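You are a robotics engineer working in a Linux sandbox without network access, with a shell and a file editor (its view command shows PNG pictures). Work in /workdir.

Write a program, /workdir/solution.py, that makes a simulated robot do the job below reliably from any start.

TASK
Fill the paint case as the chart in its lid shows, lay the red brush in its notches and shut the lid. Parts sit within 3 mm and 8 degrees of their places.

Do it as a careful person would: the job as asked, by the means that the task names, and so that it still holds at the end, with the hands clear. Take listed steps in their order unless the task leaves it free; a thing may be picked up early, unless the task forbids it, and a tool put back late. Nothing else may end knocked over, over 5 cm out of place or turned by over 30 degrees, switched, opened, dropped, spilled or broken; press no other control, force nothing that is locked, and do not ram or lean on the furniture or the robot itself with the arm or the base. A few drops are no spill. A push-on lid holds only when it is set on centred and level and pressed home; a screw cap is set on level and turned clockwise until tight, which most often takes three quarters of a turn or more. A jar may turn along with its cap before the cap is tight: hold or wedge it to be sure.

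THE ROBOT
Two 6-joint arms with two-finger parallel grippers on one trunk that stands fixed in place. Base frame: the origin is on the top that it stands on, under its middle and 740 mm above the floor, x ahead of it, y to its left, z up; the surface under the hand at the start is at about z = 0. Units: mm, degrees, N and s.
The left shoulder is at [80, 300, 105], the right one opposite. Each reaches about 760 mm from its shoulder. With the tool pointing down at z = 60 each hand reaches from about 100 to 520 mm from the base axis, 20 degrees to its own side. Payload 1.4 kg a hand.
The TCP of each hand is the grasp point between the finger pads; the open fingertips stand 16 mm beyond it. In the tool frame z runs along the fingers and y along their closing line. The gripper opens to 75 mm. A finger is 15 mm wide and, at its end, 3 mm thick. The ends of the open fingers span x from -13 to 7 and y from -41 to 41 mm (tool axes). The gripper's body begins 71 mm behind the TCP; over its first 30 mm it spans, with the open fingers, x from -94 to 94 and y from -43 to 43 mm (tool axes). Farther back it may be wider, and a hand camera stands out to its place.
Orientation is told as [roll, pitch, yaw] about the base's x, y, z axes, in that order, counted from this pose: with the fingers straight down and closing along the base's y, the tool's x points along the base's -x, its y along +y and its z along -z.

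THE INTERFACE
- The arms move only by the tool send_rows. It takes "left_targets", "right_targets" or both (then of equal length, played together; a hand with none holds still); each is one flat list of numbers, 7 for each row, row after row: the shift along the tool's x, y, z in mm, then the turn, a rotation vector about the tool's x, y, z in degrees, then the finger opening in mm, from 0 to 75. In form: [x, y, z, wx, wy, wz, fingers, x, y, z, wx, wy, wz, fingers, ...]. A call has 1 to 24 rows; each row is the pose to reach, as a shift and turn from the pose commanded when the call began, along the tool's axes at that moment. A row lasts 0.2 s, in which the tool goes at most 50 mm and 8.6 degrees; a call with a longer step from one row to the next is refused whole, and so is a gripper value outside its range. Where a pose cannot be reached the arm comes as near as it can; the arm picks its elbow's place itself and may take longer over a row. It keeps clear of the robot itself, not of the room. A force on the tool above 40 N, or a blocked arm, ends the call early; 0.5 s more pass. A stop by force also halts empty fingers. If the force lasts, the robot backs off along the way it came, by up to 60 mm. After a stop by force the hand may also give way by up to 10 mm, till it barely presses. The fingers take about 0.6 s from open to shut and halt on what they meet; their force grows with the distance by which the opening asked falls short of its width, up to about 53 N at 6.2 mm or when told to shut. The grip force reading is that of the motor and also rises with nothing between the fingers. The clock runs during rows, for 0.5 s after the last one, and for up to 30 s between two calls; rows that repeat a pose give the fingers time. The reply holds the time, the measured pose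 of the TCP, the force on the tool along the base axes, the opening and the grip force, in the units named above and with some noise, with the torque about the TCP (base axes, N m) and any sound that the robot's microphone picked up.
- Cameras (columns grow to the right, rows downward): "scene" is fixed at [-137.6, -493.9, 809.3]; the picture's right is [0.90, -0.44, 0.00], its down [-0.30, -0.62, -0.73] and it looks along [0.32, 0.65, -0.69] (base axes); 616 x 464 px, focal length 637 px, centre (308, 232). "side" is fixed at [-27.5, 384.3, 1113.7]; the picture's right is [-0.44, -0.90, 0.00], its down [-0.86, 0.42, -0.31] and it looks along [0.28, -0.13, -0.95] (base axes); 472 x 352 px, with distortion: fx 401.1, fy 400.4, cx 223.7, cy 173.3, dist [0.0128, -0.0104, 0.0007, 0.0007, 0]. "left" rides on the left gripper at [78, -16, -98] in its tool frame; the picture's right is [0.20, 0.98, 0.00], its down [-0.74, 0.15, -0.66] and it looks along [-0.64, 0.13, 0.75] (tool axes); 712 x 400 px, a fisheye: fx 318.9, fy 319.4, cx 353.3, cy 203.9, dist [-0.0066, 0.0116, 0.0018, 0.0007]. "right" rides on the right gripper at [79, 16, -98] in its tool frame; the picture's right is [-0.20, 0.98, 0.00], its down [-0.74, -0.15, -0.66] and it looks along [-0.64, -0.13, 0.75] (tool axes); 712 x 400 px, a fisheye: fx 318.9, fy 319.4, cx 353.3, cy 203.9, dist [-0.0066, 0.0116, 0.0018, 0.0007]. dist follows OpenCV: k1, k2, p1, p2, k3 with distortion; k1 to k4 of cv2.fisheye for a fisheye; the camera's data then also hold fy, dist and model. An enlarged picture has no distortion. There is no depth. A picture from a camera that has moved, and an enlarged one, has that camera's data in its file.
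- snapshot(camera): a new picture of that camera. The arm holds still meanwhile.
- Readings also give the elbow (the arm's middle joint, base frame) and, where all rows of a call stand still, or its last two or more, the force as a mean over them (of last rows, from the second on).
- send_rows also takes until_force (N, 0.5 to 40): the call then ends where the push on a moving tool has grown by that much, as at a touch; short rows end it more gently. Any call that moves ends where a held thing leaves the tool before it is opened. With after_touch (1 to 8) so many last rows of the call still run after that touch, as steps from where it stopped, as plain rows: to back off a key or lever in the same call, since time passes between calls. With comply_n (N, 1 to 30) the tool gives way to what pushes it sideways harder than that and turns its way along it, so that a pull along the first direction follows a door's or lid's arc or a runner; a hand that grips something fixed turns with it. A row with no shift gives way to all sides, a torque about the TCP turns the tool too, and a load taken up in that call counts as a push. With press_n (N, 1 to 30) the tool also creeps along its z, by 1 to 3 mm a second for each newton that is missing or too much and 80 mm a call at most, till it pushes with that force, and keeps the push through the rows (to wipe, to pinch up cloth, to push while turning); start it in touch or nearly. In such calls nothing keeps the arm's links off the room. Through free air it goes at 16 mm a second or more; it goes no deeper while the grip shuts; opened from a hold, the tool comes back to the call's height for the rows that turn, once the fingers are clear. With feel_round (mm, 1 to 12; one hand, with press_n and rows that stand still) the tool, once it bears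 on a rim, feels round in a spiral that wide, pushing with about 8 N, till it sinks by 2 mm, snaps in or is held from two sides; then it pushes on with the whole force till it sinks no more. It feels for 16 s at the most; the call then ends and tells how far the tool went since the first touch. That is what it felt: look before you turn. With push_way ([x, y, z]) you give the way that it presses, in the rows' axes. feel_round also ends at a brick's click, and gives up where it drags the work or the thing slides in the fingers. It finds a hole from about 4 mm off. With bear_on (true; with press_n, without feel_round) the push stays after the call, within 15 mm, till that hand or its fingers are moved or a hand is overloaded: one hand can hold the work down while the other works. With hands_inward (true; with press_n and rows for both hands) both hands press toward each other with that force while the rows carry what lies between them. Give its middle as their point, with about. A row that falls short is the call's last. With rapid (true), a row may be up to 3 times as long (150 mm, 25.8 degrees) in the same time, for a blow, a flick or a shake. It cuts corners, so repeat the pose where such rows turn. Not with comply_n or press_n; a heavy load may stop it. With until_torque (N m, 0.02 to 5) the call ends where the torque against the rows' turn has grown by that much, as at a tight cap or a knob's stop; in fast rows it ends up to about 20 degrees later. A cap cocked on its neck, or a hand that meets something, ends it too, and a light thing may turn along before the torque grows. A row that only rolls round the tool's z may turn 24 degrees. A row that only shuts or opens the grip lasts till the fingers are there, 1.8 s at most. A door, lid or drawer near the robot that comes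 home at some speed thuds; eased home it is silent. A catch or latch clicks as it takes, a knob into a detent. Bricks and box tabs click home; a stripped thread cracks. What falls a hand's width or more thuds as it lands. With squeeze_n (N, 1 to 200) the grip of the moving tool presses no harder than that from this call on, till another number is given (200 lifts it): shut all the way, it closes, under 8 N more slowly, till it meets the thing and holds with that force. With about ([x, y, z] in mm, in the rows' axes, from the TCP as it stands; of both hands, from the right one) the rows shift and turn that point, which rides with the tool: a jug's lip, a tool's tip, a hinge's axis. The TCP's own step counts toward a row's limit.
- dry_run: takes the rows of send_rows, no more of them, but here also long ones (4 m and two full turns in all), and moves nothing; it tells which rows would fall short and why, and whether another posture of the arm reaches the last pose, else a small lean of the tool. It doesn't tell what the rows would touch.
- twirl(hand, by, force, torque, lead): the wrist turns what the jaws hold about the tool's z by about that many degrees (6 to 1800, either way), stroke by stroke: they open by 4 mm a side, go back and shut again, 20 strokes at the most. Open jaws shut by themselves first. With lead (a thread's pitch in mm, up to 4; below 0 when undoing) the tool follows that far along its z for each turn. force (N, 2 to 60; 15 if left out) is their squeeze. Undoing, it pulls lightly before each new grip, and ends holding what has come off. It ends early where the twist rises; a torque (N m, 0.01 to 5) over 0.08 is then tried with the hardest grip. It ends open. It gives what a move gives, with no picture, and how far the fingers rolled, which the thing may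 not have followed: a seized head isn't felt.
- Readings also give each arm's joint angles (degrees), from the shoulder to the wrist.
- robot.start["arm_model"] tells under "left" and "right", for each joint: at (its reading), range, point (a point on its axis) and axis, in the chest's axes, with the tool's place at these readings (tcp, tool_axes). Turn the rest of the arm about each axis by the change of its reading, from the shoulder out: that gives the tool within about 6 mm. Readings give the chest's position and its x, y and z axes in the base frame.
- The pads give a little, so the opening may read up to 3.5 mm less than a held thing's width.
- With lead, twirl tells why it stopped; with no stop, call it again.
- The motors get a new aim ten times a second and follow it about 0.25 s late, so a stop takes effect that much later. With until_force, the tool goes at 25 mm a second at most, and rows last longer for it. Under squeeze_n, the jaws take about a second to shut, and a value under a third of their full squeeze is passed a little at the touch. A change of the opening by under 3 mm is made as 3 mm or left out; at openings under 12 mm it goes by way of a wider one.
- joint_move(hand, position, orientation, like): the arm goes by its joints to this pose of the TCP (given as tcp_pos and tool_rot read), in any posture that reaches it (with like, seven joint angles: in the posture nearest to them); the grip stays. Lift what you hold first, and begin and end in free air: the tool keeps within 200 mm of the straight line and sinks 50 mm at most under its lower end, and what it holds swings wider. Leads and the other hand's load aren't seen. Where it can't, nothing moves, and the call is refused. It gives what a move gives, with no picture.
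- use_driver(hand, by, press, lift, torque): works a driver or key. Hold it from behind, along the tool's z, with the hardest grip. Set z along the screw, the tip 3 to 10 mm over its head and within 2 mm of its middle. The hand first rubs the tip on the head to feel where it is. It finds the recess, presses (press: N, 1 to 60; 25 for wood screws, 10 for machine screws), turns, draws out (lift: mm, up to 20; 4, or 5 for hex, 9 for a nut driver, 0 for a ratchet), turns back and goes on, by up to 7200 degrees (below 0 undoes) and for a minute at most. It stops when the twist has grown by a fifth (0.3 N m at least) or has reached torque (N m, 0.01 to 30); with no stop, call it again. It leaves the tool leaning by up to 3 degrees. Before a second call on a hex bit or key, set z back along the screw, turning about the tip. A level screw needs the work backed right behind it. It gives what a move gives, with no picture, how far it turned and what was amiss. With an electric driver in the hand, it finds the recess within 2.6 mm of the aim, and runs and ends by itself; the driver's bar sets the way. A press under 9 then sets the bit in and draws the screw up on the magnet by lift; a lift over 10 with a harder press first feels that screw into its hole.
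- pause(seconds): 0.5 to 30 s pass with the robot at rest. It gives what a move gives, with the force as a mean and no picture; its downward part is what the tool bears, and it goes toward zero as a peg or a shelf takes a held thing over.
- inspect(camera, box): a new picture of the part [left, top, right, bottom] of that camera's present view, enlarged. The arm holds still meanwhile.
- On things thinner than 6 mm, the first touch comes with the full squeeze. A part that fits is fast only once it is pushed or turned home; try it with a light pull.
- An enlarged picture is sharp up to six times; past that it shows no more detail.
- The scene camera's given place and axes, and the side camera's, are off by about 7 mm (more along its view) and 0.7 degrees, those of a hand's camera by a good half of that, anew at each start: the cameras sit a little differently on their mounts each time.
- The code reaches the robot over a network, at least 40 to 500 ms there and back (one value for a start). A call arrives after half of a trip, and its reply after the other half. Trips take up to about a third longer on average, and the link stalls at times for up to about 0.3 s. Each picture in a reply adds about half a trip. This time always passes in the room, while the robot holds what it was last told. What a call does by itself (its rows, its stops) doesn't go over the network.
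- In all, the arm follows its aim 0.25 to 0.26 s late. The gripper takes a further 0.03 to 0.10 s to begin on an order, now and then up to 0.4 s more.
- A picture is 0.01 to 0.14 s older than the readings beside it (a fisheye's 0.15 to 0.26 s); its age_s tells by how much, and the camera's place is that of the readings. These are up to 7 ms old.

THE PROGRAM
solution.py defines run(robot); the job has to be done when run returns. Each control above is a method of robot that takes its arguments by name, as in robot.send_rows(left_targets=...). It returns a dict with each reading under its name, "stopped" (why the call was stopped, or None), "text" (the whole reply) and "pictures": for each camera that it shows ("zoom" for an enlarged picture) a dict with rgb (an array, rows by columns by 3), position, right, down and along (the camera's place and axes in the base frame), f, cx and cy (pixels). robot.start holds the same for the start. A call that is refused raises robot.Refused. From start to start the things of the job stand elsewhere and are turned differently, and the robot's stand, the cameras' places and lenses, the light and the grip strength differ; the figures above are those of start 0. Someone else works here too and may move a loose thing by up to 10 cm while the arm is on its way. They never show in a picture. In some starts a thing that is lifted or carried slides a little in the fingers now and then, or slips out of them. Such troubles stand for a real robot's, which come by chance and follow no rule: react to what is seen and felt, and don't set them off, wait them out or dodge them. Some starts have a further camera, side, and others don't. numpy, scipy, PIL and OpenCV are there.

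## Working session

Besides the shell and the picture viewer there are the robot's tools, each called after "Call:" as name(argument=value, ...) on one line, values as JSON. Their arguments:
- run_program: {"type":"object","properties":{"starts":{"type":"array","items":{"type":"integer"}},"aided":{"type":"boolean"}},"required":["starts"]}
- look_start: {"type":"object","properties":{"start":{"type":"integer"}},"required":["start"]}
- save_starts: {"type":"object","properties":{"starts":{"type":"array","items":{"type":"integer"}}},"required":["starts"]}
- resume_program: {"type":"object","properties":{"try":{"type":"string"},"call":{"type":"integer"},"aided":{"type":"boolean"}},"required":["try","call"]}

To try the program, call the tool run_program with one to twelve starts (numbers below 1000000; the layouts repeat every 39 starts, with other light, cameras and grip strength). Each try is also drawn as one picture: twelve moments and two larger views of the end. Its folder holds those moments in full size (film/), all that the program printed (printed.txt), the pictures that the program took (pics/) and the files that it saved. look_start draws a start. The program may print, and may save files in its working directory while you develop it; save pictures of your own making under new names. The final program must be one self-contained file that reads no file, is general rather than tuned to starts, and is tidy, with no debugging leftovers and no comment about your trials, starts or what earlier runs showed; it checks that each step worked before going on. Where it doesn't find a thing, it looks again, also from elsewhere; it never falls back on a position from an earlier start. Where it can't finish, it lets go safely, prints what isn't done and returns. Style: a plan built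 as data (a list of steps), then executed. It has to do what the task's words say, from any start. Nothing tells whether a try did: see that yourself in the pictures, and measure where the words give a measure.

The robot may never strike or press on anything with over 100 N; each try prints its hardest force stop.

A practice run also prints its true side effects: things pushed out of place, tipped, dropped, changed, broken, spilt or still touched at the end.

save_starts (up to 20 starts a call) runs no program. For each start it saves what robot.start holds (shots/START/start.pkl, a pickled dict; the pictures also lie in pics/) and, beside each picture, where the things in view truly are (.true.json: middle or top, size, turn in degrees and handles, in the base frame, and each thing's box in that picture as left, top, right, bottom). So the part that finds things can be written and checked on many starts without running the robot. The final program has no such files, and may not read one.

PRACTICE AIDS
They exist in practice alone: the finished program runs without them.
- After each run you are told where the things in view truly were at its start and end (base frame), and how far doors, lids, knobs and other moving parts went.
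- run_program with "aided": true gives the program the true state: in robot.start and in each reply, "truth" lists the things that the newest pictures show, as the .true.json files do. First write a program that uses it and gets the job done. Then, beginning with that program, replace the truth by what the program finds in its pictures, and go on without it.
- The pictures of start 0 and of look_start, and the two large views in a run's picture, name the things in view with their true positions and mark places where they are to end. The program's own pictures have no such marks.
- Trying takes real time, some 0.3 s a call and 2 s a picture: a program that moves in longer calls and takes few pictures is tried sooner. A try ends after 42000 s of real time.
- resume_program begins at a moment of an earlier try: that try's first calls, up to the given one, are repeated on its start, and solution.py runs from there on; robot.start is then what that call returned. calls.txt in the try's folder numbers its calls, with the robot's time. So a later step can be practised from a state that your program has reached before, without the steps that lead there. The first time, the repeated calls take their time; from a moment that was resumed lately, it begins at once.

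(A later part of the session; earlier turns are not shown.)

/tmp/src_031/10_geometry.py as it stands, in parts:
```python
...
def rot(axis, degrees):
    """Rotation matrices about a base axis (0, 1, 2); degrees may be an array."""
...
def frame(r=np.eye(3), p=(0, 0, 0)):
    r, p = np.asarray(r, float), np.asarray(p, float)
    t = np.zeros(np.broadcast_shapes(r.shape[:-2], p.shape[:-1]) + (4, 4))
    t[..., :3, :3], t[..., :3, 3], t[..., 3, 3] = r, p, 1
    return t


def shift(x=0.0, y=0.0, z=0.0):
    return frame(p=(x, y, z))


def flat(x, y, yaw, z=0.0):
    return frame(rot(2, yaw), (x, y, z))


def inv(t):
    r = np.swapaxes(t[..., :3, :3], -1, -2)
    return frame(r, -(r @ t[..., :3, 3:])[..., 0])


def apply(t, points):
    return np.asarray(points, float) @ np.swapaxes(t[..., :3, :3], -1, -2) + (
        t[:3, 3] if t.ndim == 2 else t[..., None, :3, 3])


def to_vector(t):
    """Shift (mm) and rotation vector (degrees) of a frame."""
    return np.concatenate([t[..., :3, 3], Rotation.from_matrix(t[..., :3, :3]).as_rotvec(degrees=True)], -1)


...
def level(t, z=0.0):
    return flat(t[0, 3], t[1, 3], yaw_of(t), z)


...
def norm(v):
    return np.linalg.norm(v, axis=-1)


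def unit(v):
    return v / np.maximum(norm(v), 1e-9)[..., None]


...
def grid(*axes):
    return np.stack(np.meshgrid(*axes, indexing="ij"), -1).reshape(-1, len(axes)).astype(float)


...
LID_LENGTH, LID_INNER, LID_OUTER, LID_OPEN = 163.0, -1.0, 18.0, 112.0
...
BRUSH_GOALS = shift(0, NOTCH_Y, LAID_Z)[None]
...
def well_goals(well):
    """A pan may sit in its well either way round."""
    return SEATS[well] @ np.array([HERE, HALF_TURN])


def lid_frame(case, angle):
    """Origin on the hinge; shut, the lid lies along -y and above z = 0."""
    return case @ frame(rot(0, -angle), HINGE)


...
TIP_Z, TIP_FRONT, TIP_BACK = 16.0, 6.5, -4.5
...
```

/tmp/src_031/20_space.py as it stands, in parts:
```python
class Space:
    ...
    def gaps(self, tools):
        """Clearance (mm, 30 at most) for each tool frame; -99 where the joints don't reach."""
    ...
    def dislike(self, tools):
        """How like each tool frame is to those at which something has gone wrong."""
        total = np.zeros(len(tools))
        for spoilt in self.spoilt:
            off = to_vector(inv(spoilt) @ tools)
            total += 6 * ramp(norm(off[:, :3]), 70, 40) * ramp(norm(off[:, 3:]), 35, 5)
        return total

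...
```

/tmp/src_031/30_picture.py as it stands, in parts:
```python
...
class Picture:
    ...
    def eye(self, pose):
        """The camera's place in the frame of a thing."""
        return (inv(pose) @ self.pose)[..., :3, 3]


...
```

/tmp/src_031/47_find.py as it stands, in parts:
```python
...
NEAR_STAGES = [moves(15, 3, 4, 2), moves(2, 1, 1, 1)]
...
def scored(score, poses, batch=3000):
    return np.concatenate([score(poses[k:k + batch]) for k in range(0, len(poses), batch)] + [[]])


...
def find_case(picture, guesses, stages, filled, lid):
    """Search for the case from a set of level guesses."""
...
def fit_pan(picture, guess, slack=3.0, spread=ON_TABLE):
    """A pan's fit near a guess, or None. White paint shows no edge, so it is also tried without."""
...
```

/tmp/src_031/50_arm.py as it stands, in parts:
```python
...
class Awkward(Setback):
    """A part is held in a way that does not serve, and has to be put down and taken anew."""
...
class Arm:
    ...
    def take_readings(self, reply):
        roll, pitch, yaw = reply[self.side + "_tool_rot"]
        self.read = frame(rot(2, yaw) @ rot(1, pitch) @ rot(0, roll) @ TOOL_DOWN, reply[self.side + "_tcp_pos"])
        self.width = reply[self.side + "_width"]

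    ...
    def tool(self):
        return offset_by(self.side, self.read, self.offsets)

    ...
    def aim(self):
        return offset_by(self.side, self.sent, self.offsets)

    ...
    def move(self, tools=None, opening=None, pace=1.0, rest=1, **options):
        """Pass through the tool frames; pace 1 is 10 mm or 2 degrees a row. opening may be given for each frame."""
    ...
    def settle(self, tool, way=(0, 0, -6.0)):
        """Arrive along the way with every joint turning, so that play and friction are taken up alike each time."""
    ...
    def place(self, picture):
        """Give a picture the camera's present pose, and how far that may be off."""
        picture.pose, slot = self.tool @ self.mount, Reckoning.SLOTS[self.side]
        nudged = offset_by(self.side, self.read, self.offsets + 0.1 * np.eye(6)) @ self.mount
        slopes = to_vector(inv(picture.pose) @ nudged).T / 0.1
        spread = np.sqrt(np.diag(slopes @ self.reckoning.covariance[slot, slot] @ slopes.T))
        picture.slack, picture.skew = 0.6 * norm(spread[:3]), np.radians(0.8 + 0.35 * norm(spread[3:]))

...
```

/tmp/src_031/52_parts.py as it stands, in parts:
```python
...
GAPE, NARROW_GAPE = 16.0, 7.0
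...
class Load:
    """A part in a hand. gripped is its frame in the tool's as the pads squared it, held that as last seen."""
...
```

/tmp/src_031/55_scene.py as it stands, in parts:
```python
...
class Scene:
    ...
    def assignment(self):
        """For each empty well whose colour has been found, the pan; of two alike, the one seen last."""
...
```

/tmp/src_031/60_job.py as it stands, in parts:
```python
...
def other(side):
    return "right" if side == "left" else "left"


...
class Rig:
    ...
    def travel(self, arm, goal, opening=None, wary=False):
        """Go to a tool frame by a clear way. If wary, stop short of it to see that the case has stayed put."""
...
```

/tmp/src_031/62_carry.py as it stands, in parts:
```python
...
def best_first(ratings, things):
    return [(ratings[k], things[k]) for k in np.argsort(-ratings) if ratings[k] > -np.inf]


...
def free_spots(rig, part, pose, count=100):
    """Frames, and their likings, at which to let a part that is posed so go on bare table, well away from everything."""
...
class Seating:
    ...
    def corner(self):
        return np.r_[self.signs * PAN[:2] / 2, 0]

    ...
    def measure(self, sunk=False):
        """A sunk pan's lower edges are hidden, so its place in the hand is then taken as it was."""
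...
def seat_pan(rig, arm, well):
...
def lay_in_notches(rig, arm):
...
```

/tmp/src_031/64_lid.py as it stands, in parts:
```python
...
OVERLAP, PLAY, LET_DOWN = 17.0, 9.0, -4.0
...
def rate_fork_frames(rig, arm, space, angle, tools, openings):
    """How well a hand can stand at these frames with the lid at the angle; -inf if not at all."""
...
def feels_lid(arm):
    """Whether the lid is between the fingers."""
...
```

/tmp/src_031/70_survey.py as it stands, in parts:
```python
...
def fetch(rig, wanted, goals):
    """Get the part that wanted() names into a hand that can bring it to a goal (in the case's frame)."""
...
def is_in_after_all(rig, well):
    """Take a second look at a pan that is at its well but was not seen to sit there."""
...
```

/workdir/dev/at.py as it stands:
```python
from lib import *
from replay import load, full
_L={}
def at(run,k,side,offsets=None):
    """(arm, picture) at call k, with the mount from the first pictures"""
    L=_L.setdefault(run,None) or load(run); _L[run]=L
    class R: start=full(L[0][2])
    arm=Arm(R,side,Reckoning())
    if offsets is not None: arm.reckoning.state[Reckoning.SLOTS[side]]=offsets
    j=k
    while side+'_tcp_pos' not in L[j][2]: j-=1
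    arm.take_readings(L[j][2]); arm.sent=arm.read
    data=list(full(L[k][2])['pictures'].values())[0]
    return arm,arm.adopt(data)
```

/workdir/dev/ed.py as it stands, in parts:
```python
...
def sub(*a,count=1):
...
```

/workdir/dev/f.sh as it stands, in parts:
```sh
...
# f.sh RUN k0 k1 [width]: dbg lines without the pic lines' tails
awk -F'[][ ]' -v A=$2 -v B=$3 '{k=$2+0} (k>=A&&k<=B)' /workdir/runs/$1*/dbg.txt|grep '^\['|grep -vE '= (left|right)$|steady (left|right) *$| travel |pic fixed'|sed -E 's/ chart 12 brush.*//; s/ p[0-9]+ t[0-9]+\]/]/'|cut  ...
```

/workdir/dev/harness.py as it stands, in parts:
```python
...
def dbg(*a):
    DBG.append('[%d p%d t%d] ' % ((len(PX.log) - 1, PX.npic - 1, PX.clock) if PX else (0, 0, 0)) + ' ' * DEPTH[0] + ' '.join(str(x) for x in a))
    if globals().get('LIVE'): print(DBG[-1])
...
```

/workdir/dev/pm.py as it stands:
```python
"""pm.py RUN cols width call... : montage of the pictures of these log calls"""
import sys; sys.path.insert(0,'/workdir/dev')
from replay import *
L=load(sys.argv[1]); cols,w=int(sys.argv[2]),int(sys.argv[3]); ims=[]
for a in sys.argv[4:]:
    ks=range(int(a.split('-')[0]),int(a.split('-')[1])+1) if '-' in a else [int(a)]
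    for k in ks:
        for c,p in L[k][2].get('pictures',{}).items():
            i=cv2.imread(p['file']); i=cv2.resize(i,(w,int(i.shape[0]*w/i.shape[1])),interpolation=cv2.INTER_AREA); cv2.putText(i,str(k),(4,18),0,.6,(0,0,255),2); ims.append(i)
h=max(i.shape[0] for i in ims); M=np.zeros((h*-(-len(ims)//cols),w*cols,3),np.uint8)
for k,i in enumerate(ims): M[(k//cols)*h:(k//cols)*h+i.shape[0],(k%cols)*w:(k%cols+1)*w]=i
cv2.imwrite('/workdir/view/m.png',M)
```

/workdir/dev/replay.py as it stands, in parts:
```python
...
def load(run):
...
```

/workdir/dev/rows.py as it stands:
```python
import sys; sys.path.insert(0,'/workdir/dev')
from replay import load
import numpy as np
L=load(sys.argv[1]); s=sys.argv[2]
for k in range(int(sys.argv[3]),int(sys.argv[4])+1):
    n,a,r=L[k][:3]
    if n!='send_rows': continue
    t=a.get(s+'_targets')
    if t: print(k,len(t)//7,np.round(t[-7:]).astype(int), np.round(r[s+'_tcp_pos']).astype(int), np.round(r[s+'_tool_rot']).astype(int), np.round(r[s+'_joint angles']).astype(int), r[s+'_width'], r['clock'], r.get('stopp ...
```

```bash
cd /workdir; awk -F'[][ ]' '{k=$2+0} (k>=116&&k<=200)' runs/031_start53/dbg.txt | grep -vE 'steady|pic fixed|= (left|right)$|gaps|colour' | sed -E 's/ chart 12 brush.*//; s/ p[0-9]+ t[0-9]+\]/]/' | cut -c1-120 | head -60; python dev/rows.py 31_53 right 0 46;  python dev/rows.py 31_53 left 104 122; python dev/pm.py 31_53 2 640 108 110 120-122
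```

```text
[116]    lid width 0.0
[116]    !! Setback the lid is not between the fingers
[116]   leave_lid_open Fork(left -104 -1   30.0)
[116]    turn_lid Fork(left -104 -1   30.0) 112.0 
[119]    pic left case ('0.83', (5, 0)) pans 10 as 10
[119]  look_where_it_fell 
[119] attempt fill well 2 of the back row
[119]  is_in_after_all 1 = False
[119]  look_where_it_fell 
[119]  look_again
[119]   scan_fixed
[132]   view
[134]    pic left case None pans 10 as 10
[134]   view
[136]    pic left case ('0.79', (3, 0)) pans 10 as 10
[136]   view
[139]    pic left case None pans 10 as 10
[139]   view
[141]    pic left case ('0.74', (6, 0)) pans 10 as 10
[141]   view
[143]    pic left case ('0.66', (3, -1)) pans 10 as 10
[143]   view
[145]    pic left case None pans 10 as 10
[145]   view
[147]    pic left case ('0.78', (4, -1)) pans 11 as 10
[147]   view
[149]    pic left case ('0.77', (10, -1)) pans 11 as 10
[149]   look_where_it_fell 
[149]  clear_behind_lid
[149]   best_hold [pan(433 -227 0 y-91 t0)] = Fork(left -104 1   55.0) (8s cpu)
[149]   take_lid Fork(left -104 1   55.0)
[149]    travel left (432 -68 187 y81 t33) 75.0 True
[151]     pic left case ('0.86', (4, 0)) pans 11 as 10
[153]    pic left case ('0.76', (4, 0)) pans 10 as 9
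[156]    turn_lid Fork(left -104 1   55.0) 95.0 
[159]    lid width 18.4
[159]    turn_lid Fork(left -104 1   55.0) 55.0 
[162]   view
[164]    pic right case None pans 10 as 10
[164]   move_aside pan(427 -238 0 y-11 t0) = Move(20.3 right w24 (0 1 23 y90 t0) ->(159 -400 0 y-22 t0))
[164]   put_aside pan(427 -238 0 y-11 t0) Move(20.3 right w24 (0 1 23 y90 t0) ->(159 -400 0 y-22 t0))
[164]    pick pan(427 -238 0 y-11 t0) Move(20.3 right w24 (0 1 23 y90 t0) ->(159 -400 0 y-22 t0))
[164]     travel right (427 -237 83 y79 t0) 40.0
[166]      pic right case None pans 10 as 10
[168]     pic right case None pans 10 as 10
[170]     close [ 1.7 -1.1 -1.2 -0.2 -0.2 -0.1] [-0.6 -0.3  0.3 -1.   0.3  1.2]
[172]     down [ 0.4 -0.9  0.3  0.2 -0.1  0. ]
[174]    set_down right (159 -400 0 y-22 t0)
[174]     travel right (160 -399 56 y68 t0) 
[178]     let_go right 39.1 
[181]     pic right case None pans 11 as 11
[183]    pic right case None pans 11 as 11
[183]   travel right (225 -395 130 y150 t10) 
[184]   leave_lid_open Fork(left -104 1   55.0)
[184]    turn_lid Fork(left -104 1   55.0) 112.0 
[189]    pic left case ('0.76', (4, 0)) pans 11 as 11
[189]  pick pan(160 -399 0 y158 t0) Move(17.8 right w36 (-3 0 24 y-0 t20) ->(341 -126 6 y-91 t0))
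[189]   travel left (247 267 130 y170 t10) 
[190]   travel right (163 -401 84 y158 t20) 52.0 
[192]   pic right case ('0.74', (1, -1)) pans 11 as 11
2 6 [ 30   0 -72   0 -24  -1  75] [ 275 -298  204] [  0 -24   0] [  1 -21   0 104  74  90   0] 75.0 9.1 None
27 15 [   7 -297   46   33    2   88   75] [ 290 -594  158] [  2 -20 -94] [-51  15   0  80  69 102  41] 75.0 40.1 None
45 12 [169   2  22  -9  19 -69  52] [ 308 -443   84] [  0   1 -25] [-29  14   0  98  69  90  -4] 52.0 104.5 None
107 13 [-174 -196  115   35   19  -64   75] [400  32 174] [-43  18  38] [ 21  10   0 100  36  57  78] 75.0 206.5 None
109 5 [ 44 -39  72  16  -2 -17  75] [408 -60 165] [-54  30  52] [ 35  10   0 116  -4  71 113] 75.0 208.7 None
111 3 [-6  3  6  0 -1  0 75] [412 -61 157] [-53  30  53] [ 35  11   0 116  -4  72 113] 75.0 210.8 None
112 4 [-13   0  12   0   0   0  75] [425 -60 143] [-53  30  54] [ 34  15   0 115  -6  71 113] 75.0 212.2 None
113 3 [-9  0 10  0  0  0 75] [433 -62 135] [-53  30  53] [ 34  17   0 114  -8  70 113] 75.0 213.4 None
114 8 [ 26  14 -28   3   3   3  65] [399 -61 152] [-58  29  49] [ 36  10   0 122 -13  70 113] 65.3 215.6 None
115 2 [0 0 0 0 0 0 0] [399 -60 152] [-58  29  49] [ 36  10   0 122 -13  70 113] 0.0 220.5 None
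116 2 [ 0  0  0  0  0  0 65] [399 -60 152] [-58  29  49] [ 36  10   0 122 -13  70 113] 65.7 222.1 None
117 8 [-30 -10  26  -3  -3  -3  75] [433 -61 135] [-54  30  53] [ 33  17   0 115  -9  70 113] 74.7 224.3 None
118 6 [ 28   1 -27   0   0   0  75] [408 -61 161] [-54  30  53] [ 36  10   0 117  -4  72 114] 74.7 226.1 None
```

View /workdir/view/m.png

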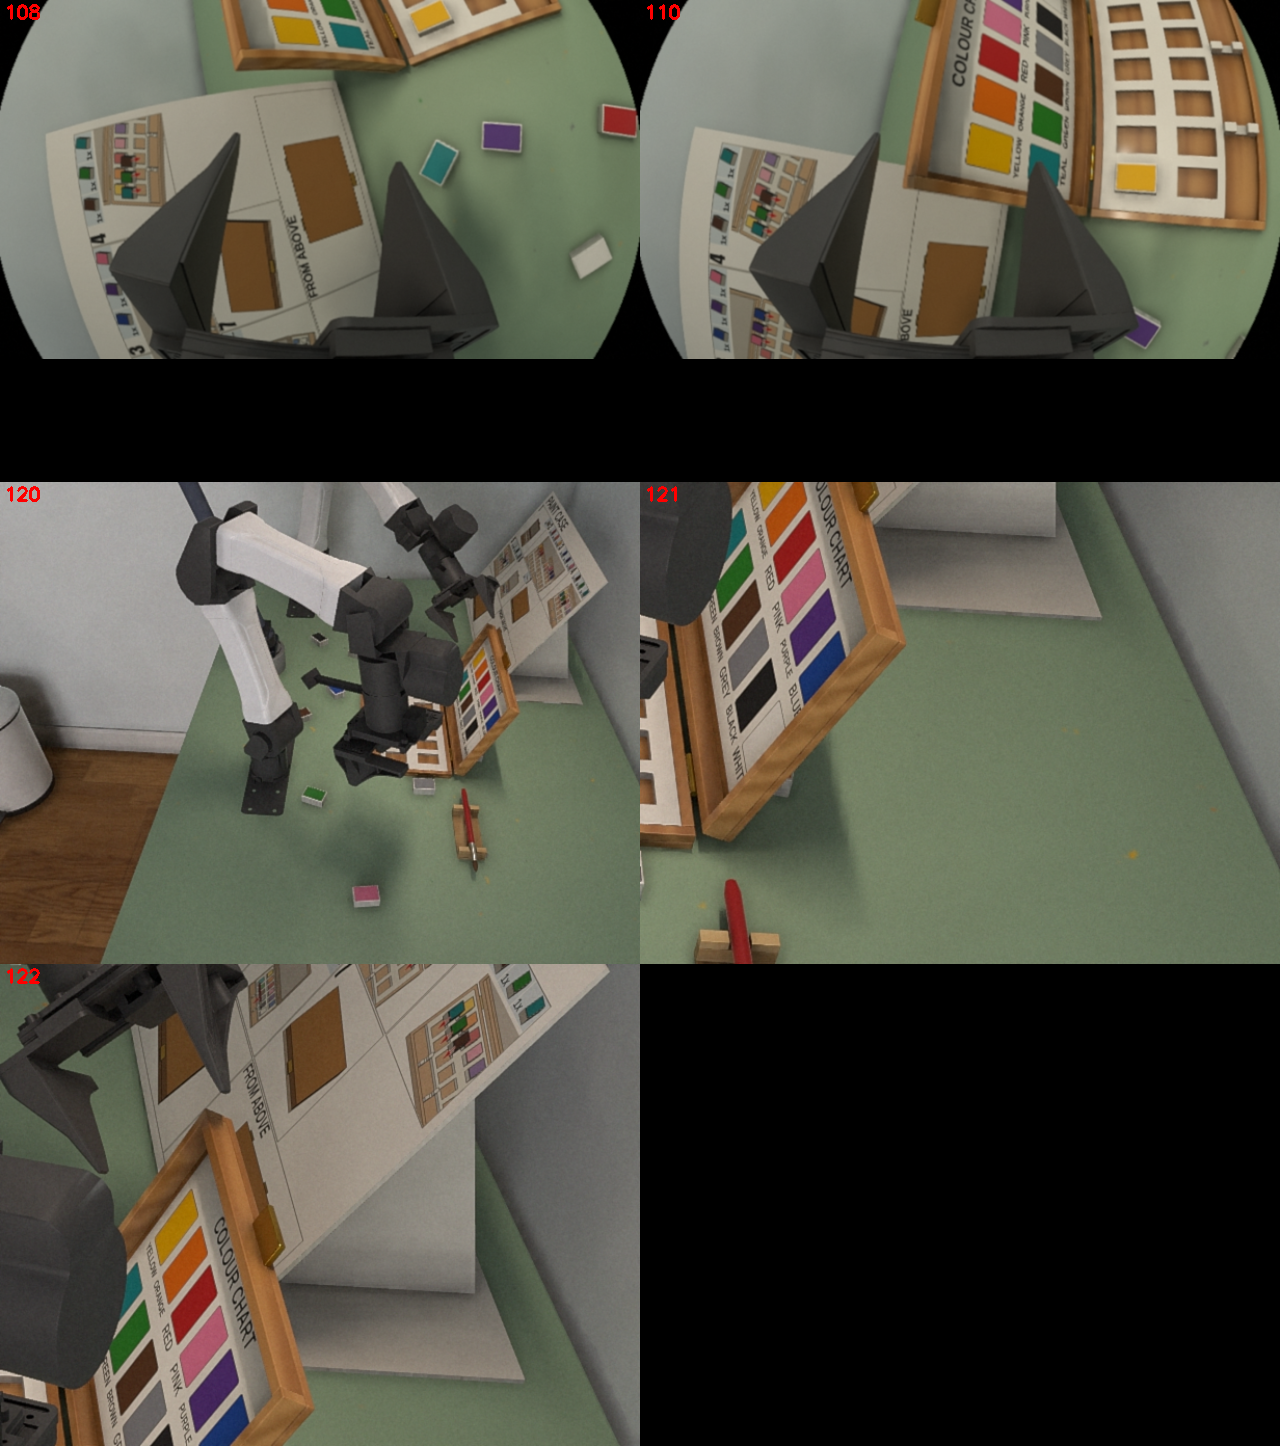

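```bash
cd /workdir; ls runs/031_start53/film | head -20; python - <<'E'
import sys; sys.path.insert(0,'dev')
from replay import *
L=load('31_53')
for k in (108,110,119,151,153):
    for t in L[k][2].get('truth',[]):
        if t['name']!='paint pan' and t['name']!='watercolour brush': print(k,{a:b for a,b in t.items() if a not in('box',)})
print(L[114][2])
E
```

```text
00_0s.png
01_26s.png
02_75s.png
03_123s.png
04_150s.png
05_203s.png
06_297s.png
07_366s.png
08_455s.png
09_563s.png
10_784s.png
11_910s.png
108 {'name': 'paint case', 'centre': [294.0, -176.0, 9.0], 'size': [244.0, 164.0, 18.0], 'yaw': -90.0, 'tilt': 0, 'foot_top_z': [0.0, 18.0]}
108 {'name': 'leaflet', 'centre': [558.0, 131.0, 133.0], 'size': [420.0, 193.0, 265.0], 'yaw': -91.0, 'tilt': 0, 'foot_top_z': [0.0, 265.0]}
108 {'name': 'brush rest', 'centre': [385.0, -415.0, 10.0], 'size': [90.0, 40.0, 20.0], 'yaw': -90.0, 'tilt': 0, 'foot_top_z': [0.0, 20.0]}
108 {'name': 'paint case lid', 'centre': [417.0, -177.0, 84.0], 'handles': [[449.0, -177.0, 165.0]], 'moves': 'turns', 'axis': [0.0, 1.0, 0.0], 'pivot': [374.0, -177.0, 12.0], 'now': 112.0, 'shut_open': [0.0, 112.0]}
110 {'name': 'paint case', 'centre': [294.0, -176.0, 9.0], 'size': [244.0, 164.0, 18.0], 'yaw': -90.0, 'tilt': 0, 'foot_top_z': [0.0, 18.0]}
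110 {'name': 'paint case lid', 'centre': [417.0, -177.0, 84.0], 'handles': [[449.0, -177.0, 165.0]], 'moves': 'turns', 'axis': [0.0, 1.0, 0.0], 'pivot': [374.0, -177.0, 12.0], 'now': 112.0, 'shut_open': [0.0, 112.0]}
110 {'name': 'brush rest', 'centre': [385.0, -415.0, 10.0], 'size': [90.0, 40.0, 20.0], 'yaw': -90.0, 'tilt': 0, 'foot_top_z': [0.0, 20.0]}
110 {'name': 'leaflet', 'centre': [558.0, 131.0, 133.0], 'size': [420.0, 193.0, 265.0], 'yaw': -91.0, 'tilt': 0, 'foot_top_z': [0.0, 265.0]}
119 {'name': 'paint case', 'centre': [294.0, -176.0, 9.0], 'size': [244.0, 164.0, 18.0], 'yaw': -90.0, 'tilt': 0, 'foot_top_z': [0.0, 18.0]}
119 {'name': 'paint case lid', 'centre': [417.0, -177.0, 84.0], 'handles': [[449.0, -177.0, 165.0]], 'moves': 'turns', 'axis': [0.0, 1.0, 0.0], 'pivot': [374.0, -177.0, 12.0], 'now': 112.0, 'shut_open': [0.0, 112.0]}
119 {'name': 'brush rest', 'centre': [385.0, -415.0, 10.0], 'size': [90.0, 40.0, 20.0], 'yaw': -90.0, 'tilt': 0, 'foot_top_z': [0.0, 20.0]}
119 {'name': 'leaflet', 'centre': [558.0, 131.0, 133.0], 'size': [420.0, 193.0, 265.0], 'yaw': -91.0, 'tilt': 0, 'foot_top_z': [0.0, 265.0]}
151 {'name': 'paint case', 'centre': [294.0, -176.0, 9.0], 'size': [244.0, 164.0, 18.0], 'yaw': -90.0, 'tilt': 0, 'foot_top_z': [0.0, 18.0]}
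151 {'name': 'paint case lid', 'centre': [417.0, -177.0, 84.0], 'handles': [[449.0, -177.0, 165.0]], 'moves': 'turns', 'axis': [0.0, 1.0, 0.0], 'pivot': [374.0, -177.0, 12.0], 'now': 112.0, 'shut_open': [0.0, 112.0]}
151 {'name': 'brush rest', 'centre': [385.0, -415.0, 10.0], 'size': [90.0, 40.0, 20.0], 'yaw': -90.0, 'tilt': 0, 'foot_top_z': [0.0, 20.0]}
151 {'name': 'leaflet', 'centre': [558.0, 131.0, 133.0], 'size': [420.0, 193.0, 265.0], 'yaw': -91.0, 'tilt': 0, 'foot_top_z': [0.0, 265.0]}
153 {'name': 'paint case', 'centre': [294.0, -176.0, 9.0], 'size': [244.0, 164.0, 18.0], 'yaw': -90.0, 'tilt': 0, 'foot_top_z': [0.0, 18.0]}
153 {'name': 'paint case lid', 'centre': [417.0, -177.0, 84.0], 'handles': [[449.0, -177.0, 165.0]], 'moves': 'turns', 'axis': [0.0, 1.0, 0.0], 'pivot': [374.0, -177.0, 12.0], 'now': 112.0, 'shut_open': [0.0, 112.0]}
153 {'name': 'brush rest', 'centre': [385.0, -415.0, 10.0], 'size': [90.0, 40.0, 20.0], 'yaw': -90.0, 'tilt': 0, 'foot_top_z': [0.0, 20.0]}
153 {'name': 'leaflet', 'centre': [558.0, 131.0, 133.0], 'size': [420.0, 193.0, 265.0], 'yaw': -91.0, 'tilt': 0, 'foot_top_z': [0.0, 265.0]}
{'stopped': None, 'clock': 215.6, 'left_tcp_pos': [398.9, -60.9, 151.9], 'left_tool_rot': [-57.8, 29.4, 48.8], 'left_ft_force': [3.9, -2.3, -0.8], 'left_wrist_torque': [0.0, 0.06, 0.01], 'left_width': 65.3, 'left_grip_force': 0.0, 'left_joint angles': [35.7, 10.5, 0.0, 121.8, -12.7, 70.0, 112.7], 'left_elbow': [115.0, 260.0, 365.1], 'right_tcp_pos': [219.7, -392.5, 131.4], 'right_tool_rot': [-1.0, -9.2, -27.5], 'right_ft_force': [0.3, 0.5, -0.3], 'right_wrist_torque': [-0.02, 0.03, 0.04], 'right_width': 75.0, 'right_grip_force': 0.1, 'right_joint angles': [-29.1, -18.1, 0.0, 117.3, 71.5, 90.7, -1.5], 'right_elbow': [6.1, -270.1, 355.9], "left joints allow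 a turn about the tool's z of": [230.0, 0.0], 'chest position': [-0.2, 0.0, 105.3], 'chest axes': [[1.0, 0.0, 0.0], [0.0, 1.0, 0.0], [0.0, 0.0, 1.0]], 'truth': [{'name': 'paint case', 'centre': [294.0, -176.0, 9.0], 'size': [244.0, 164.0, 18.0], 'yaw': -90.0, 'tilt': 0, 'foot_top_z': [0.0, 18.0]}, {'name': 'paint pan', 'centre': [334.0, -89.0, 14.0], 'size': [24.0, 36.0, 15.0], 'yaw': 90.0, 'tilt': 0, 'foot_top_z': [6.0, 21.0]}, {'name': 'paint pan', 'centre': [202.0, 53.0, 8.0], 'size': [24.0, 36.0, 15.0], 'yaw': -112.0, 'tilt': 0, 'foot_top_z': [0.0, 15.0]}, {'name': 'paint pan', 'centre': [229.0, -536.0, 8.0], 'size': [24.0, 36.0, 15.0], 'yaw': -82.0, 'tilt': 0, 'foot_top_z': [0.0, 15.0]}, {'name': 'paint pan', 'centre': [315.0, 36.0, 8.0], 'size': [24.0, 36.0, 15.0], 'yaw': -111.0, 'tilt': 0, 'foot_top_z': [0.0, 15.0]}, {'name': 'paint pan', 'centre': [162.0, -82.0, 8.0], 'size': [24.0, 36.0, 15.0], 'yaw': -146.0, 'tilt': 0, 'foot_top_z': [0.0, 15.0]}, {'name': 'paint pan', 'centre': [378.0, 41.0, 8.0], 'size': [24.0, 36.0, 15.0], 'yaw': -44.0, 'tilt': 0, 'foot_top_z': [0.0, 15.0]}, {'name': 'paint pan', 'centre': [143.0, -361.0, 8.0], 'size': [24.0, 36.0, 15.0], 'yaw': -108.0, 'tilt': 0, 'foot_top_z': [0.0, 15.0]}, {'name': 'paint pan', 'centre': [100.0, -164.0, 8.0], 'size': [24.0, 36.0, 15.0], 'yaw': -56.0, 'tilt': 0, 'foot_top_z': [0.0, 15.0]}, {'name': 'paint pan', 'centre': [323.0, -326.0, 8.0], 'size': [24.0, 36.0, 15.0], 'yaw': -90.0, 'tilt': 0, 'foot_top_z': [0.0, 15.0]}, {'name': 'paint pan', 'centre': [115.0, 99.0, 8.0], 'size': [24.0, 36.0, 15.0], 'yaw': -139.0, 'tilt': 0, 'foot_top_z': [0.0, 15.0]}, {'name': 'paint pan', 'centre': [253.0, 163.0, 8.0], 'size': [24.0, 36.0, 15.0], 'yaw': -71.0, 'tilt': 0, 'foot_top_z': [0.0, 15.0]}, {'name': 'watercolour brush',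 'centre': [385.0, -415.0, 18.0], 'size': [156.0, 9.0, 9.0], 'yaw': -90.0, 'tilt': 0, 'foot_top_z': [14.0, 23.0]}, {'name': 'paint case lid', 'centre': [417.0, -177.0, 84.0], 'handles': [[449.0, -177.0, 165.0]], 'moves': 'turns', 'axis': [0.0, 1.0, 0.0], 'pivot': [374.0, -177.0, 12.0], 'now': 112.0, 'shut_open': [0.0, 112.0]}, {'name': 'brush rest', 'centre': [385.0, -415.0, 10.0], 'size': [90.0, 40.0, 20.0], 'yaw': -90.0, 'tilt': 0, 'foot_top_z': [0.0, 20.0]}, {'name': 'leaflet', 'centre': [558.0, 131.0, 133.0], 'size': [420.0, 193.0, 265.0], 'yaw': -91.0, 'tilt': 0, 'foot_top_z': [0.0, 265.0]}], 'pictures': {}}
```

```bash
cd /workdir; grep -n "LID_\|HINGE" src/10_geometry.py | head; grep "^\[11[09] .*pic left" runs/031_start53/dbg.txt; cat > dev/t33.py <<'E'
from at import *
from at import _L
np.set_printoptions(precision=1,suppress=True)
import re
for k,ks in ((110,(110,111,112,113,114)),(119,(117,118)),(153,(153,156,157))):
    l=[l for l in open('/workdir/runs/031_start53/dbg.txt') if l.startswith('[%d '%k) and 'pic left' in l][0]
    off=np.array(l[l.rindex('[')+1:l.rindex(']')].split(),float)
    arm,p=at('31_53',k,'left',off)
    fit=find_case(p,(flat(294,-176,-90)@shift(0,-2))[None]@shift(0,4),NEAR_STAGES,{0:None} ,LID_OPEN)
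    if fit is None: print('none'); continue
    print(k,fit.share,to_vector(fit.pose),arm.mount_known)
    L=_L['31_53']
    for j in ks:
        if 'left_tcp_pos' in L[j][2]: arm.take_readings(L[j][2])
        for a in (112,95):
            T=inv(lid_frame(fit.pose,a))@arm.tool
            print(j,a,apply(T,[(-3,s*arm.width/2,16) for s in (1,-1)]).ravel(),end=' ')
        print()
E
cd dev; OMP_NUM_THREADS=1 python t33.py
```

```text
123:HINGE = (0.0, 82.0, 12.0)
124:LID_LENGTH, LID_INNER, LID_OUTER, LID_OPEN = 163.0, -1.0, 18.0, 112.0
149:    return case @ frame(rot(0, -angle), HINGE)
318:    return [block(lid, (-CASE_HALF[0], -LID_LENGTH, LID_INNER), (CASE_HALF[0], 0, LID_OUTER)),
319:            block(lid, (-19, -LID_LENGTH - 13, 8), (19, -LID_LENGTH, LID_OUTER + 1))]
[110 p66 t208]    pic left case ('0.81', (6, 0)) pans 10 as 10 chart 12 brush (7, 0) [-0.4  0.9 -0.3 -1.   1.3 -2.5]
[119 p67 t226]    pic left case ('0.83', (5, 0)) pans 10 as 10 chart 12 brush (7, 0) [-0.4  0.9 -0.3 -1.1  1.2 -2.4]
110 0.8084999 [ 299.  -180.2   -1.    -0.7    0.7  -90. ] True
110 112 [-107.7 -114.7  -33.  -106.9 -183.4   -2.8] 110 95 [-107.7 -119.3    2.  -106.9 -176.2   50.9] 
111 112 [-107.6 -108.2  -26.9 -106.9 -176.8    3.4] 111 95 [-107.6 -111.3    5.9 -106.9 -168.1   55. ] 
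112 112 [-108.5 -100.1   -9.  -108.4 -168.5   22. ] 112 95 [-108.5  -98.4   20.7 -108.4 -154.7   70.3] 
113 112 [-106.2  -96.     1.2 -106.  -164.2   32.5] 113 95 [-106.2  -91.5   29.2 -106.  -147.5   79. ] 
114 112 [-106.7 -103.5  -33.5 -106.4 -164.5  -10.3] 114 95 [-106.7 -108.7   -1.7 -106.4 -160.3   38.3] 
119 0.82797134 [ 297.6 -180.9   -0.2   -0.6    0.4  -90.3] True
117 112 [-108.   -95.9    2.4 -107.9 -164.2   32.6] 117 95 [-108.   -91.    30.3 -107.9 -147.5   79.2] 
118 112 [-107.8 -111.1  -30.3 -107.6 -179.5   -0.3] 118 95 [-107.8 -115.1    3.5 -107.6 -171.7   52.1] 
153 0.7618628 [ 297.8 -178.2   -0.5   -0.6   -0.   -90.4] True
153 112 [ -97.2 -198.2   16.5  -97.7 -152.5  -42.6] 153 95 [ -97.2 -184.7   73.7  -97.7 -158.3    3.9] 
156 112 [-101.5 -163.6   42.  -101.4 -118.4  -17.4] 156 95 [-101.5 -144.2   88.  -101.4 -118.3   17.9] 
157 112 [ -96.8 -162.3  -10.4  -97.1 -126.8  -41.1] 157 95 [ -96.8 -158.3   37.5  -97.1 -133.3   -2.2] 
```

```bash
cd /workdir; cat dev/ed.py; cat > /tmp/e1.py <<'E'
import sys; sys.path.insert(0,'/workdir/dev')
from ed import sub
sub('''        fits = [fit_pan(picture, guess, slack, (5, 5, 5, 4, 4, 4)) for guess in guesses for slack in (2.5, 4.5)]
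''','''        nearer = frame(p=np.outer((0, 4, -4), unit(picture.pose[:3, 3] - self.pose[:3, 3])))
        fits = [fit_pan(picture, guess, slack, (5, 5, 5, 3, 3, 4))
                for pose in guesses for guess in nearer @ pose for slack in (2.5, 4.5)]
''')
sub('''-2 * (width < y) - 0.06 * abs(pitch - 5) - 0.3 * (max(gapes) - gape))''','''-2 * (width < y) - 0.06 * abs(pitch - 5) - 4 * (pitch > 30) - 0.3 * (max(gapes) - gape))''')
sub('''        self.part, self.width = part, width
''','''        self.part, self.width, self.setbacks = part, width, 0
''')
# lid
sub('''    depth = OVERLAP + thick * max(0.0, -np.sin(skew))
    outer = PLAY + max(''','''    lean = max(0.1, -np.tan(skew))
    play = min(PLAY, 11 / lean)
    depth = max(OVERLAP, 12 + play * lean) + thick * max(0.0, -np.sin(skew))
    outer = play + max(''')
sub('''            ratings = rate_fork_frames(rig, arm, space, angle, scene.case @ np.array(tools), openings)
''','''            tools = scene.case @ np.array(tools)
            ratings = rate_fork_frames(rig, arm, space, angle, tools, openings) - 2 * space.dislike(tools)
''')
sub('''    if not feels_lid(arm):
''','''    if not feels_lid(arm):
        arm.spoilt.append(scene.case @ fork.at(LID_OPEN)[0])
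''')
# park
sub('''    def park(self, arm):
        berth = self.berth(arm)
        if norm(arm.aim[:3, 3] - berth[:3, 3]) > 10 or norm(to_vector(inv(arm.aim) @ berth)[3:]) > 5:
            self.travel(arm, berth)
''','''    def go_to_berth(self, arm):
        berth = self.berth(arm)
        if norm(arm.aim[:3, 3] - berth[:3, 3]) > 10 or norm(to_vector(inv(arm.aim) @ berth)[3:]) > 5:
            self.travel(arm, berth)

    def park(self, arm):
        """Take an arm to its berth; if the other one is in the way, that goes to its own first."""
        mate = self.arms[other(arm.side)]
        try:
            self.go_to_berth(arm)
        except Blocked:
            if mate.at_lid is not None:
                raise
            self.go_to_berth(mate)
            self.go_to_berth(arm)
''')
# set_down
sub('''def set_down(rig, arm, *wanted):
    """Stand the held part on the table: at a wanted frame if the way there is clear, else on any free spot."""
    spots, likings = free_spots(rig, arm.load.part, arm.tool @ arm.load.held, 200)
    tools = shift(z=1) @ spots @ inv(arm.load.held)
    ratings = scored(partial(rate_stops, rig.space(arm, arm.width + GAPE, loaded=False)), tools)
    others = best_first(ratings + likings - 0.02 * norm(tools[:, :3, 3] - arm.tool[:3, 3]), spots)[:20:5]
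    for goal in [*wanted, *(spot for _, spot in others)]:
''','''def places_to_set_down(rig, arm):
    """Frames on free spots for the held part; tipped about the fingers' closing line, if it cannot be held level."""
    load, space = arm.load, rig.space(arm, arm.width + GAPE, loaded=False)
    level_spots, likings = free_spots(rig, load.part, arm.tool @ load.held, 200)
    for tilt in (0, 15, -15, 30, -30):
        spots = level_spots @ frame(rot(load.closing.argmax(), tilt))
        before, after = (apply(poses, load.part.BALLS[:, :3])[..., 2].min(-1) for poses in (level_spots, spots))
        spots[:, 2, 3] += before - after
        tools = shift(z=1) @ spots @ inv(load.held)
        ratings = scored(partial(rate_stops, space), tools) + likings - 0.02 * norm(tools[:, :3, 3] - arm.tool[:3, 3])
        yield from (spot for _, spot in best_first(ratings, spots)[:20:5])


def set_down(rig, arm, *wanted):
    """Stand the held part on the table: at a wanted frame if the way there is clear, else on any free spot."""
    for goal in itertools.chain(wanted, places_to_set_down(rig, arm)):
''')
# seating
sub('''class Seating:
''','''def settle_load(rig, arm, aim, *way):
    """A part that has slid in the fingers may call for a pose that the hand cannot take."""
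    if rig.space(arm, arm.width, loaded=False).gaps(aim)[0] < -6:
        raise Awkward(f"the {arm.load.part.NAME} cannot be put in as it is held")
    arm.settle(aim, *way)


class Seating:
''')
sub('''            self.arm.settle(aim, self.place''','''            settle_load(self.rig, self.arm, aim, self.place''')
sub('''        arm.settle(place @ upright @ inv(place @ off) @ arm.aim)''','''        settle_load(rig, arm, place @ upright @ inv(place @ off) @ arm.aim)''')
sub('''        """Whether the low corner got into the well's corner; after more pushes a wider gap is put down to the eye."""
''','''        """Whether the low corner got into the well's corner. A gap that pushes do not close is put down to the eye."""
''')
sub('''        step = np.r_[self.signs * (self.gaps + 2.8), 0]
        for n in range(5):
            self.arm.move(shift(*self.place[:3, :3] @ step) @ self.arm.aim, pace=0.2)
            self.measure(sunk=True)
            if self.gaps.min() < (-2.2 if self.height < -1.0 else -0.9):
                break
            if self.gaps.max() < 0.75 + 0.15 * n and self.height < -0.6:
                return True
''','''        step, seen = np.r_[self.signs * (self.gaps + 2.8), 0], [np.inf] * 2
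        for n in range(5):
            self.arm.move(shift(*self.place[:3, :3] @ step) @ self.arm.aim, pace=0.2)
            self.measure(sunk=True)
            seen.append(self.gaps)
            if self.gaps.min() < (-2.2 if self.height < -1.0 else -0.9):
                break
            if (self.gaps < np.where(seen[n] - self.gaps < 0.3, 3.0, 0.75 + 0.15 * n)).all() and self.height < -0.6:
                return True
''')
sub('''        """Whether the pan went down."""
''','''        """Whether the pan went down, as far as the fingertips let it."""
''')
sub('''        return self.pan[2, 3] < -2.5 and np.abs(self.pan[:2, 3]).max() < 2.8
''','''        tips = apply(inv(self.arm.load.held), grid((TIP_FRONT, TIP_BACK), (0,), (TIP_Z,)))[:, 2].min()
        return self.pan[2, 3] < -np.clip(tips - 2.5, 0.8, 2.5) and np.abs(self.pan[:2, 3]).max() < 3.0
''')
sub('''        if arm.load and arm.load.part is wanted():
''','''        if arm.load and arm.load.part is wanted() and arm.load.setbacks < 2:
''')
sub('''    if is_in_after_all(rig, well):
        return
    arm = fetch(rig, lambda: rig.scene.assignment().get(well), well_goals(well))
    try:
        seat_pan(rig, arm, well)
    except Awkward:
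        set_down(rig, arm)
        raise


def lay_the_brush(rig):
    arm = fetch(rig, lambda: rig.scene.brush, BRUSH_GOALS)
    try:
        lay_in_notches(rig, arm)
    except Awkward:
        set_down(rig, arm)
        raise
''','''    if not is_in_after_all(rig, well):
        seat_pan(rig, fetch(rig, lambda: rig.scene.assignment().get(well), well_goals(well)), well)


def lay_the_brush(rig):
    lay_in_notches(rig, fetch(rig, lambda: rig.scene.brush, BRUSH_GOALS))
''')
sub('''            if arm.tool[2, 3] < 90 and not isinstance(setback, Moved):
                arm.spoilt.append(arm.tool)
''','''            if arm.load:
                arm.load.setbacks += 1 + isinstance(setback, Awkward)
            if arm.tool[2, 3] < 90 and (arm.load and arm.load.setbacks > 1 or not isinstance(setback, Moved)):
                arm.spoilt.append(arm.tool)
''')
E
python /tmp/e1.py; grep -n "TIP_" src/10_geometry.py | head -4; cat dev/allfake.sh; sed -n 1,30p dev/fake.py | cut -c1-200; cat dev/build.sh
```

```text
"""from ed import sub; sub(old, new): replaces in whichever src file (or the given path) holds old"""
import glob
def sub(*a,count=1):
    old,new=a[-2:]
    files=[a[0]] if len(a)==3 and a[0].startswith('/') else sorted(glob.glob('/workdir/src/*.py'))
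    n=sum(open(p).read().count(old) for p in files)
    assert n==count,(n,old[:80])
    for p in files:
        s=open(p).read()
        if old in s: open(p,'w').write(s.replace(old,new))
162:TIP_Z, TIP_FRONT, TIP_BACK = 16.0, 6.5, -4.5
#!/bin/bash
cd /workdir/dev; export OMP_NUM_THREADS=1 OPENBLAS_NUM_THREADS=1
python fake.py "$@" $(seq 0 2 38) > /tmp/a.txt 2>&1 & python fake.py "$@" $(seq 1 2 38) > /tmp/b.txt 2>&1; wait
"""Whole plan on a kinematic fake robot with oracle perception: fake.py [-v] [seed=S] layouts"""
import oracle as O, lib, sys, time, collections
from lib import *
G=vars(lib); TUMBLE='-t' in sys.argv; V='-v' in sys.argv; SEED=([int(a[5:]) for a in sys.argv if a.startswith('seed=')]+[0])[0]
COL=np.array([(1,.9,.1),(1,.5,.1),(.9,.1,.1),(1,.5,.7),(.5,.1,.7),(.1,.2,.9),(.1,.7,.7),(.1,.7,.1),(.4,.22,.1),(.45,.45,.45),(.03,.03,.03),(1,1,1)])
class Fake:
    class Refused(Exception): pass
    def __init__(s,rig):
        s.rig=rig; s.T={k:a.read.copy() for k,a in rig.arms.items()}; s.w={k:75. for k in SIDE}; s.gw=0; s.calls=0; s.rows=0; s.worst=collections.defaultdict(lambda:(99,'')); s.where=''
    def note(s,k,v):
        if v<s.worst[k][0]: s.worst[k]=(round(float(v),1),s.where+':'+'/'.join(f.f_code.co_name for f in frames()))
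    def send_rows(s,left_targets=None,right_targets=None,**o):
        side='left' if left_targets else 'right'; R=np.reshape(left_targets or right_targets,(-1,7)); s.calls+=1; s.rows+=len(R)
        T=np.concatenate([[s.T[side]],s.T[side]@from_vector(R[:,:6])]); d=to_vector(inv(T[:-1])@T[1:])
        if norm(d[:,:3]).max()>50 or norm(d[:,3:]).max()>8.6: raise s.Refused('long row')
        arm=s.rig.arms[side]; sc=s.rig.scene; mate=s.rig.arms[other(side)]; q=joints_of(side,T[1:]); s.note('room',joint_room(q).min())
        w=R[-1,6] if R[-1,6]>0 else s.gw-1
        c,r=arm_balls(side,q,w,arm.load_balls())
        for f in frames():
            if f.f_code.co_name in('take_lid','turn_lid','leave_lid_open','ease_lid_down'): break
        else: s.note('lid',min((b.distance(c)-r).min() for b in sc.lid_blocks()))
        s.note('table',(sc.table.distance(c)-r).min()); s.note('z',(c[...,2]-r).min())
        outer=len(LINK_BALLS[0])+len(LINK_BALLS[1])-1
        s.note('trunk',min((b.distance(c)-r)[:,outer:].min() for b in TRUNK))
        n,z=mate.balls(); s.note('other',(norm(c[::3,:,None]-n)-z-r[:,None]).min())
        own=s.part if not arm.load else None
        if not arm.load: s.note('low',min((b.distance(c)-r).min() for b in sc.low_blocks(own)))
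        s.T[side]=T[-1]; s.w[side]=w; out={'stopped':None}
        for k in SIDE:
            out[k+'_tcp_pos']=s.T[k][:3,3]; out[k+'_tool_rot']=Rotation.from_matrix(s.T[k][:3,:3]@TOOL_DOWN).as_euler('xyz',degrees=True); out[k+'_width']=s.w[k]
#!/bin/bash
# build.sh            -> final solution (lines ending in #D are dropped) ; build.sh dev [extra files] -> with harness
cd /workdir
if [ "$1" = dev ]; then shift; cat src/*.py "$@" dev/harness.py > solution.py; else cat src/*.py | grep -v '#D$' > solution.py; fi
python -c "import ast;ast.parse(open('/workdir/solution.py').read())"
```

```bash
cd /workdir
cp /tmp/a.txt /tmp/a0.txt; cp /tmp/b.txt /tmp/b0.txt; timeout 570 dev/allfake.sh; cut -c1-200 /tmp/a.txt | head -50
```

```text
0 OK 38s 225 via*2; lid(l 90 -4) {'lid': (-1.0, 'brush[319   0]:move/pick/put_aside/fetch'), 'z': (-1.0, 'pan[248  35]:move/lower/set_down/put_aside')}
2 OK 33s 233 lid(r 90 55); via; lid(l -90 -4) {'table': (-7.0, ':move/raise_hands/attempt/execute'), 'z': (-1.0, 'pan[439 100]:move/lower/set_down/put_aside')}
4 OK 27s 254 lid(l -104 55); via*3; lid(l -104 -4) {'z': (-1.0, 'pan[ 626 -145]:move/lower/set_down/put_aside')}
6 OK 14s 212 via; lid(l -104 -4) {'z': (-1.0, 'pan[ 180 -280]:move/lower/set_down/put_aside')}
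8 OK 14s 222 via*2; lid(r 104 -4) {'z': (-1.0, 'pan[ 435 -278]:move/lower/set_down/put_aside')}
10 OK 18s 231 lid(r 90 55); via; lid(l 90 -4) {'z': (-1.0, 'pan[441 273]:move/lower/set_down/put_aside')}
12 OK 15s 236 lid(r 104 30); via; lid(l 90 -4) {'z': (-1.0, 'pan[526  88]:move/lower/set_down/put_aside')}
14 OK 23s 253 lid(l -104 55); via*2; lid(r -104 -4) {'z': (-1.0, 'pan[ 426 -238]:move/lower/set_down/put_aside')}
16 OK 13s 215 via; lid(l 90 -4) {'z': (-1.0, 'pan[ 348 -245]:move/lower/set_down/put_aside'), 'low': (-0.7, 'pan[66 60]:move/pick/fetch/fill_well')}
18 OK 20s 237 lid(l -50 55); via*2; lid(l -104 -4) {'z': (-1.0, 'pan[  70 -146]:move/lower/set_down/put_aside')}
20 OK 16s 239 lid(l -104 30); via; lid(l -104 -4) {'z': (-1.0, 'pan[ 472 -179]:move/lower/set_down/put_aside')}
22 OK 19s 217 via; lid(l 104 -4) {'z': (-1.0, 'pan[54 75]:move/lower/set_down/put_aside')}
24 OK 37s 244 via*3; lid(l 104 -4) {'z': (-1.0, 'pan[212  95]:move/lower/set_down/put_aside')}
26 OK 20s 240 lid(l -90 30); via; lid(r -90 -4) {'z': (-1.0, 'pan[ 474 -123]:move/lower/set_down/put_aside')}
28 OK 33s 217 via; lid(l 90 -4) {'z': (-1.0, 'pan[ 176 -250]:move/lower/set_down/put_aside')}
30 OK 13s 212 via; lid(l 104 -4) {'z': (-1.0, 'pan[252 -88]:move/lower/set_down/put_aside')}
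32 OK 42s 255 !fetch out pans from behind the lid: the lid cannot be held aside*3; via*4; lid(l 90 -4) {'z': (-1.0, 'pan[ 187 -226]:move/lower/set_down/put_aside')}
34 OK 15s 211 via; lid(r 90 -4) {'z': (-1.0, 'pan[ 584 -122]:move/lower/set_down/put_aside')}
36 OK 34s 242 lid(r -50 55); via*2; lid(r -104 -4) {'z': (-1.0, 'pan[245 353]:move/lower/set_down/put_aside')}
38 OK 34s 254 lid(r 90 30); via*2; lid(r 90 -4) {'z': (-1.0, 'pan[426 138]:move/lower/set_down/put_aside')}
```

```bash
cd /workdir; cut -c1-130 /tmp/b.txt; pgrep -fa fake.py; grep -n "setbacks" src/*.py | cut -c1-120
```

```text
1 OK 35s 250 lid(l 90 55); via*2; lid(l 104 -4) {'z': (-1.0, 'pan[ 293 -192]:move/lower/set_down/put_aside')}
3 OK 33s 256 lid(l -104 30); via*3; lid(l -104 -4) {'z': (-1.0, 'pan[500 -62]:move/lower/set_down/put_aside')}
5 OK 45s 257 lid(r -90 30); via*2; lid(r -90 -4) {'z': (-1.0, 'pan[404 288]:move/lower/set_down/put_aside')}
7 OK 45s 253 via*3; !fill well 2 of the front row: no clear way for the right arm; lid(l 104 -4) {'z': (-1.0, 'pan[ 361 -244]:move
9 OK 15s 231 lid(l -104 30); via; lid(r 90 -4) {'z': (-1.0, 'pan[ 517 -125]:move/lower/set_down/put_aside')}
11 OK 20s 235 lid(r 104 30); via; lid(r 90 -4) {'z': (-1.0, 'pan[427  28]:move/lower/set_down/put_aside')}
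13 OK 54s 244 !fill well 1 of the back row: no clear way for the left arm; via*3; lid(l 90 -4) {'z': (-1.0, 'pan[121 188]:move/low
15 OK 17s 223 via; lid(l -104 -4) {'z': (-1.0, 'pan[126 192]:move/lower/set_down/put_aside')}
17 OK 26s 263 via*5; lid(l 104 -4) {'z': (-1.0, 'pan[ 485 -286]:move/lower/set_down/put_aside')}
19 OK 16s 225 via*2; lid(l 104 -4) {'z': (-1.0, 'pan[166  10]:move/lower/set_down/put_aside')}
21 OK 23s 224 via*2; lid(r -104 -4) {'z': (-1.0, 'pan[294  80]:move/lower/set_down/put_aside')}
23 OK 60s 275 lid(l 90 55); via*3; !fill well 4 of the back row: no clear way for the right arm; !fill well 6 of the front row: no
25 OK 25s 253 lid(l 50 55); via*3; lid(l 104 -4) {'z': (-1.0, 'pan[ 232 -264]:move/lower/set_down/put_aside')}
27 OK 45s 239 lid(l -90 30); via; lid(r 90 -4) {'z': (-1.0, 'pan[ 489 -153]:move/lower/set_down/put_aside')}
29 OK 25s 243 lid(l -90 30); via*2; lid(r -104 -4) {'z': (-1.0, 'pan[ 504 -261]:move/lower/set_down/put_aside')}
31 OK 21s 230 lid(l -104 30); via; lid(r -104 -4) {'z': (-1.0, 'pan[ 466 -186]:move/lower/set_down/put_aside')}
33 OK 23s 215 via; lid(l -90 -4) {'table': (-11.0, ':move/raise_hands/attempt/execute'), 'z': (-1.0, 'pan[455 -29]:move/lower/set_
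src/52_parts.py:189:        self.part, self.width, self.setbacks = part, width, 0
src/70_survey.py:118:        if arm.load and arm.load.part is wanted() and arm.load.setbacks < 2:
src/70_survey.py:257:                arm.load.setbacks += 1 + isinstance(setback, Awkward)
src/70_survey.py:258:            if arm.tool[2, 3] < 90 and (arm.load and arm.load.setbacks > 1 or not isinstance(setbac
```

```bash
cd /workdir/dev; export OMP_NUM_THREADS=1; (python fake.py 35 | cut -c1-150) & python fake.py 37 | cut -c1-150; wait; cd ..; cp -r src /tmp/src_032; dev/build.sh dev
```

```text
37 OK 22s 227 via*2; lid(r 90 -4) {'z': (-1.0, 'pan[  34 -161]:move/lower/set_down/put_aside')}
35 OK 69s 269 lid(l -90 55); via*4; lid(l -90 -4) {'z': (-1.0, 'pan[-118  -24]:move/lower/set_down/put_aside')}
```

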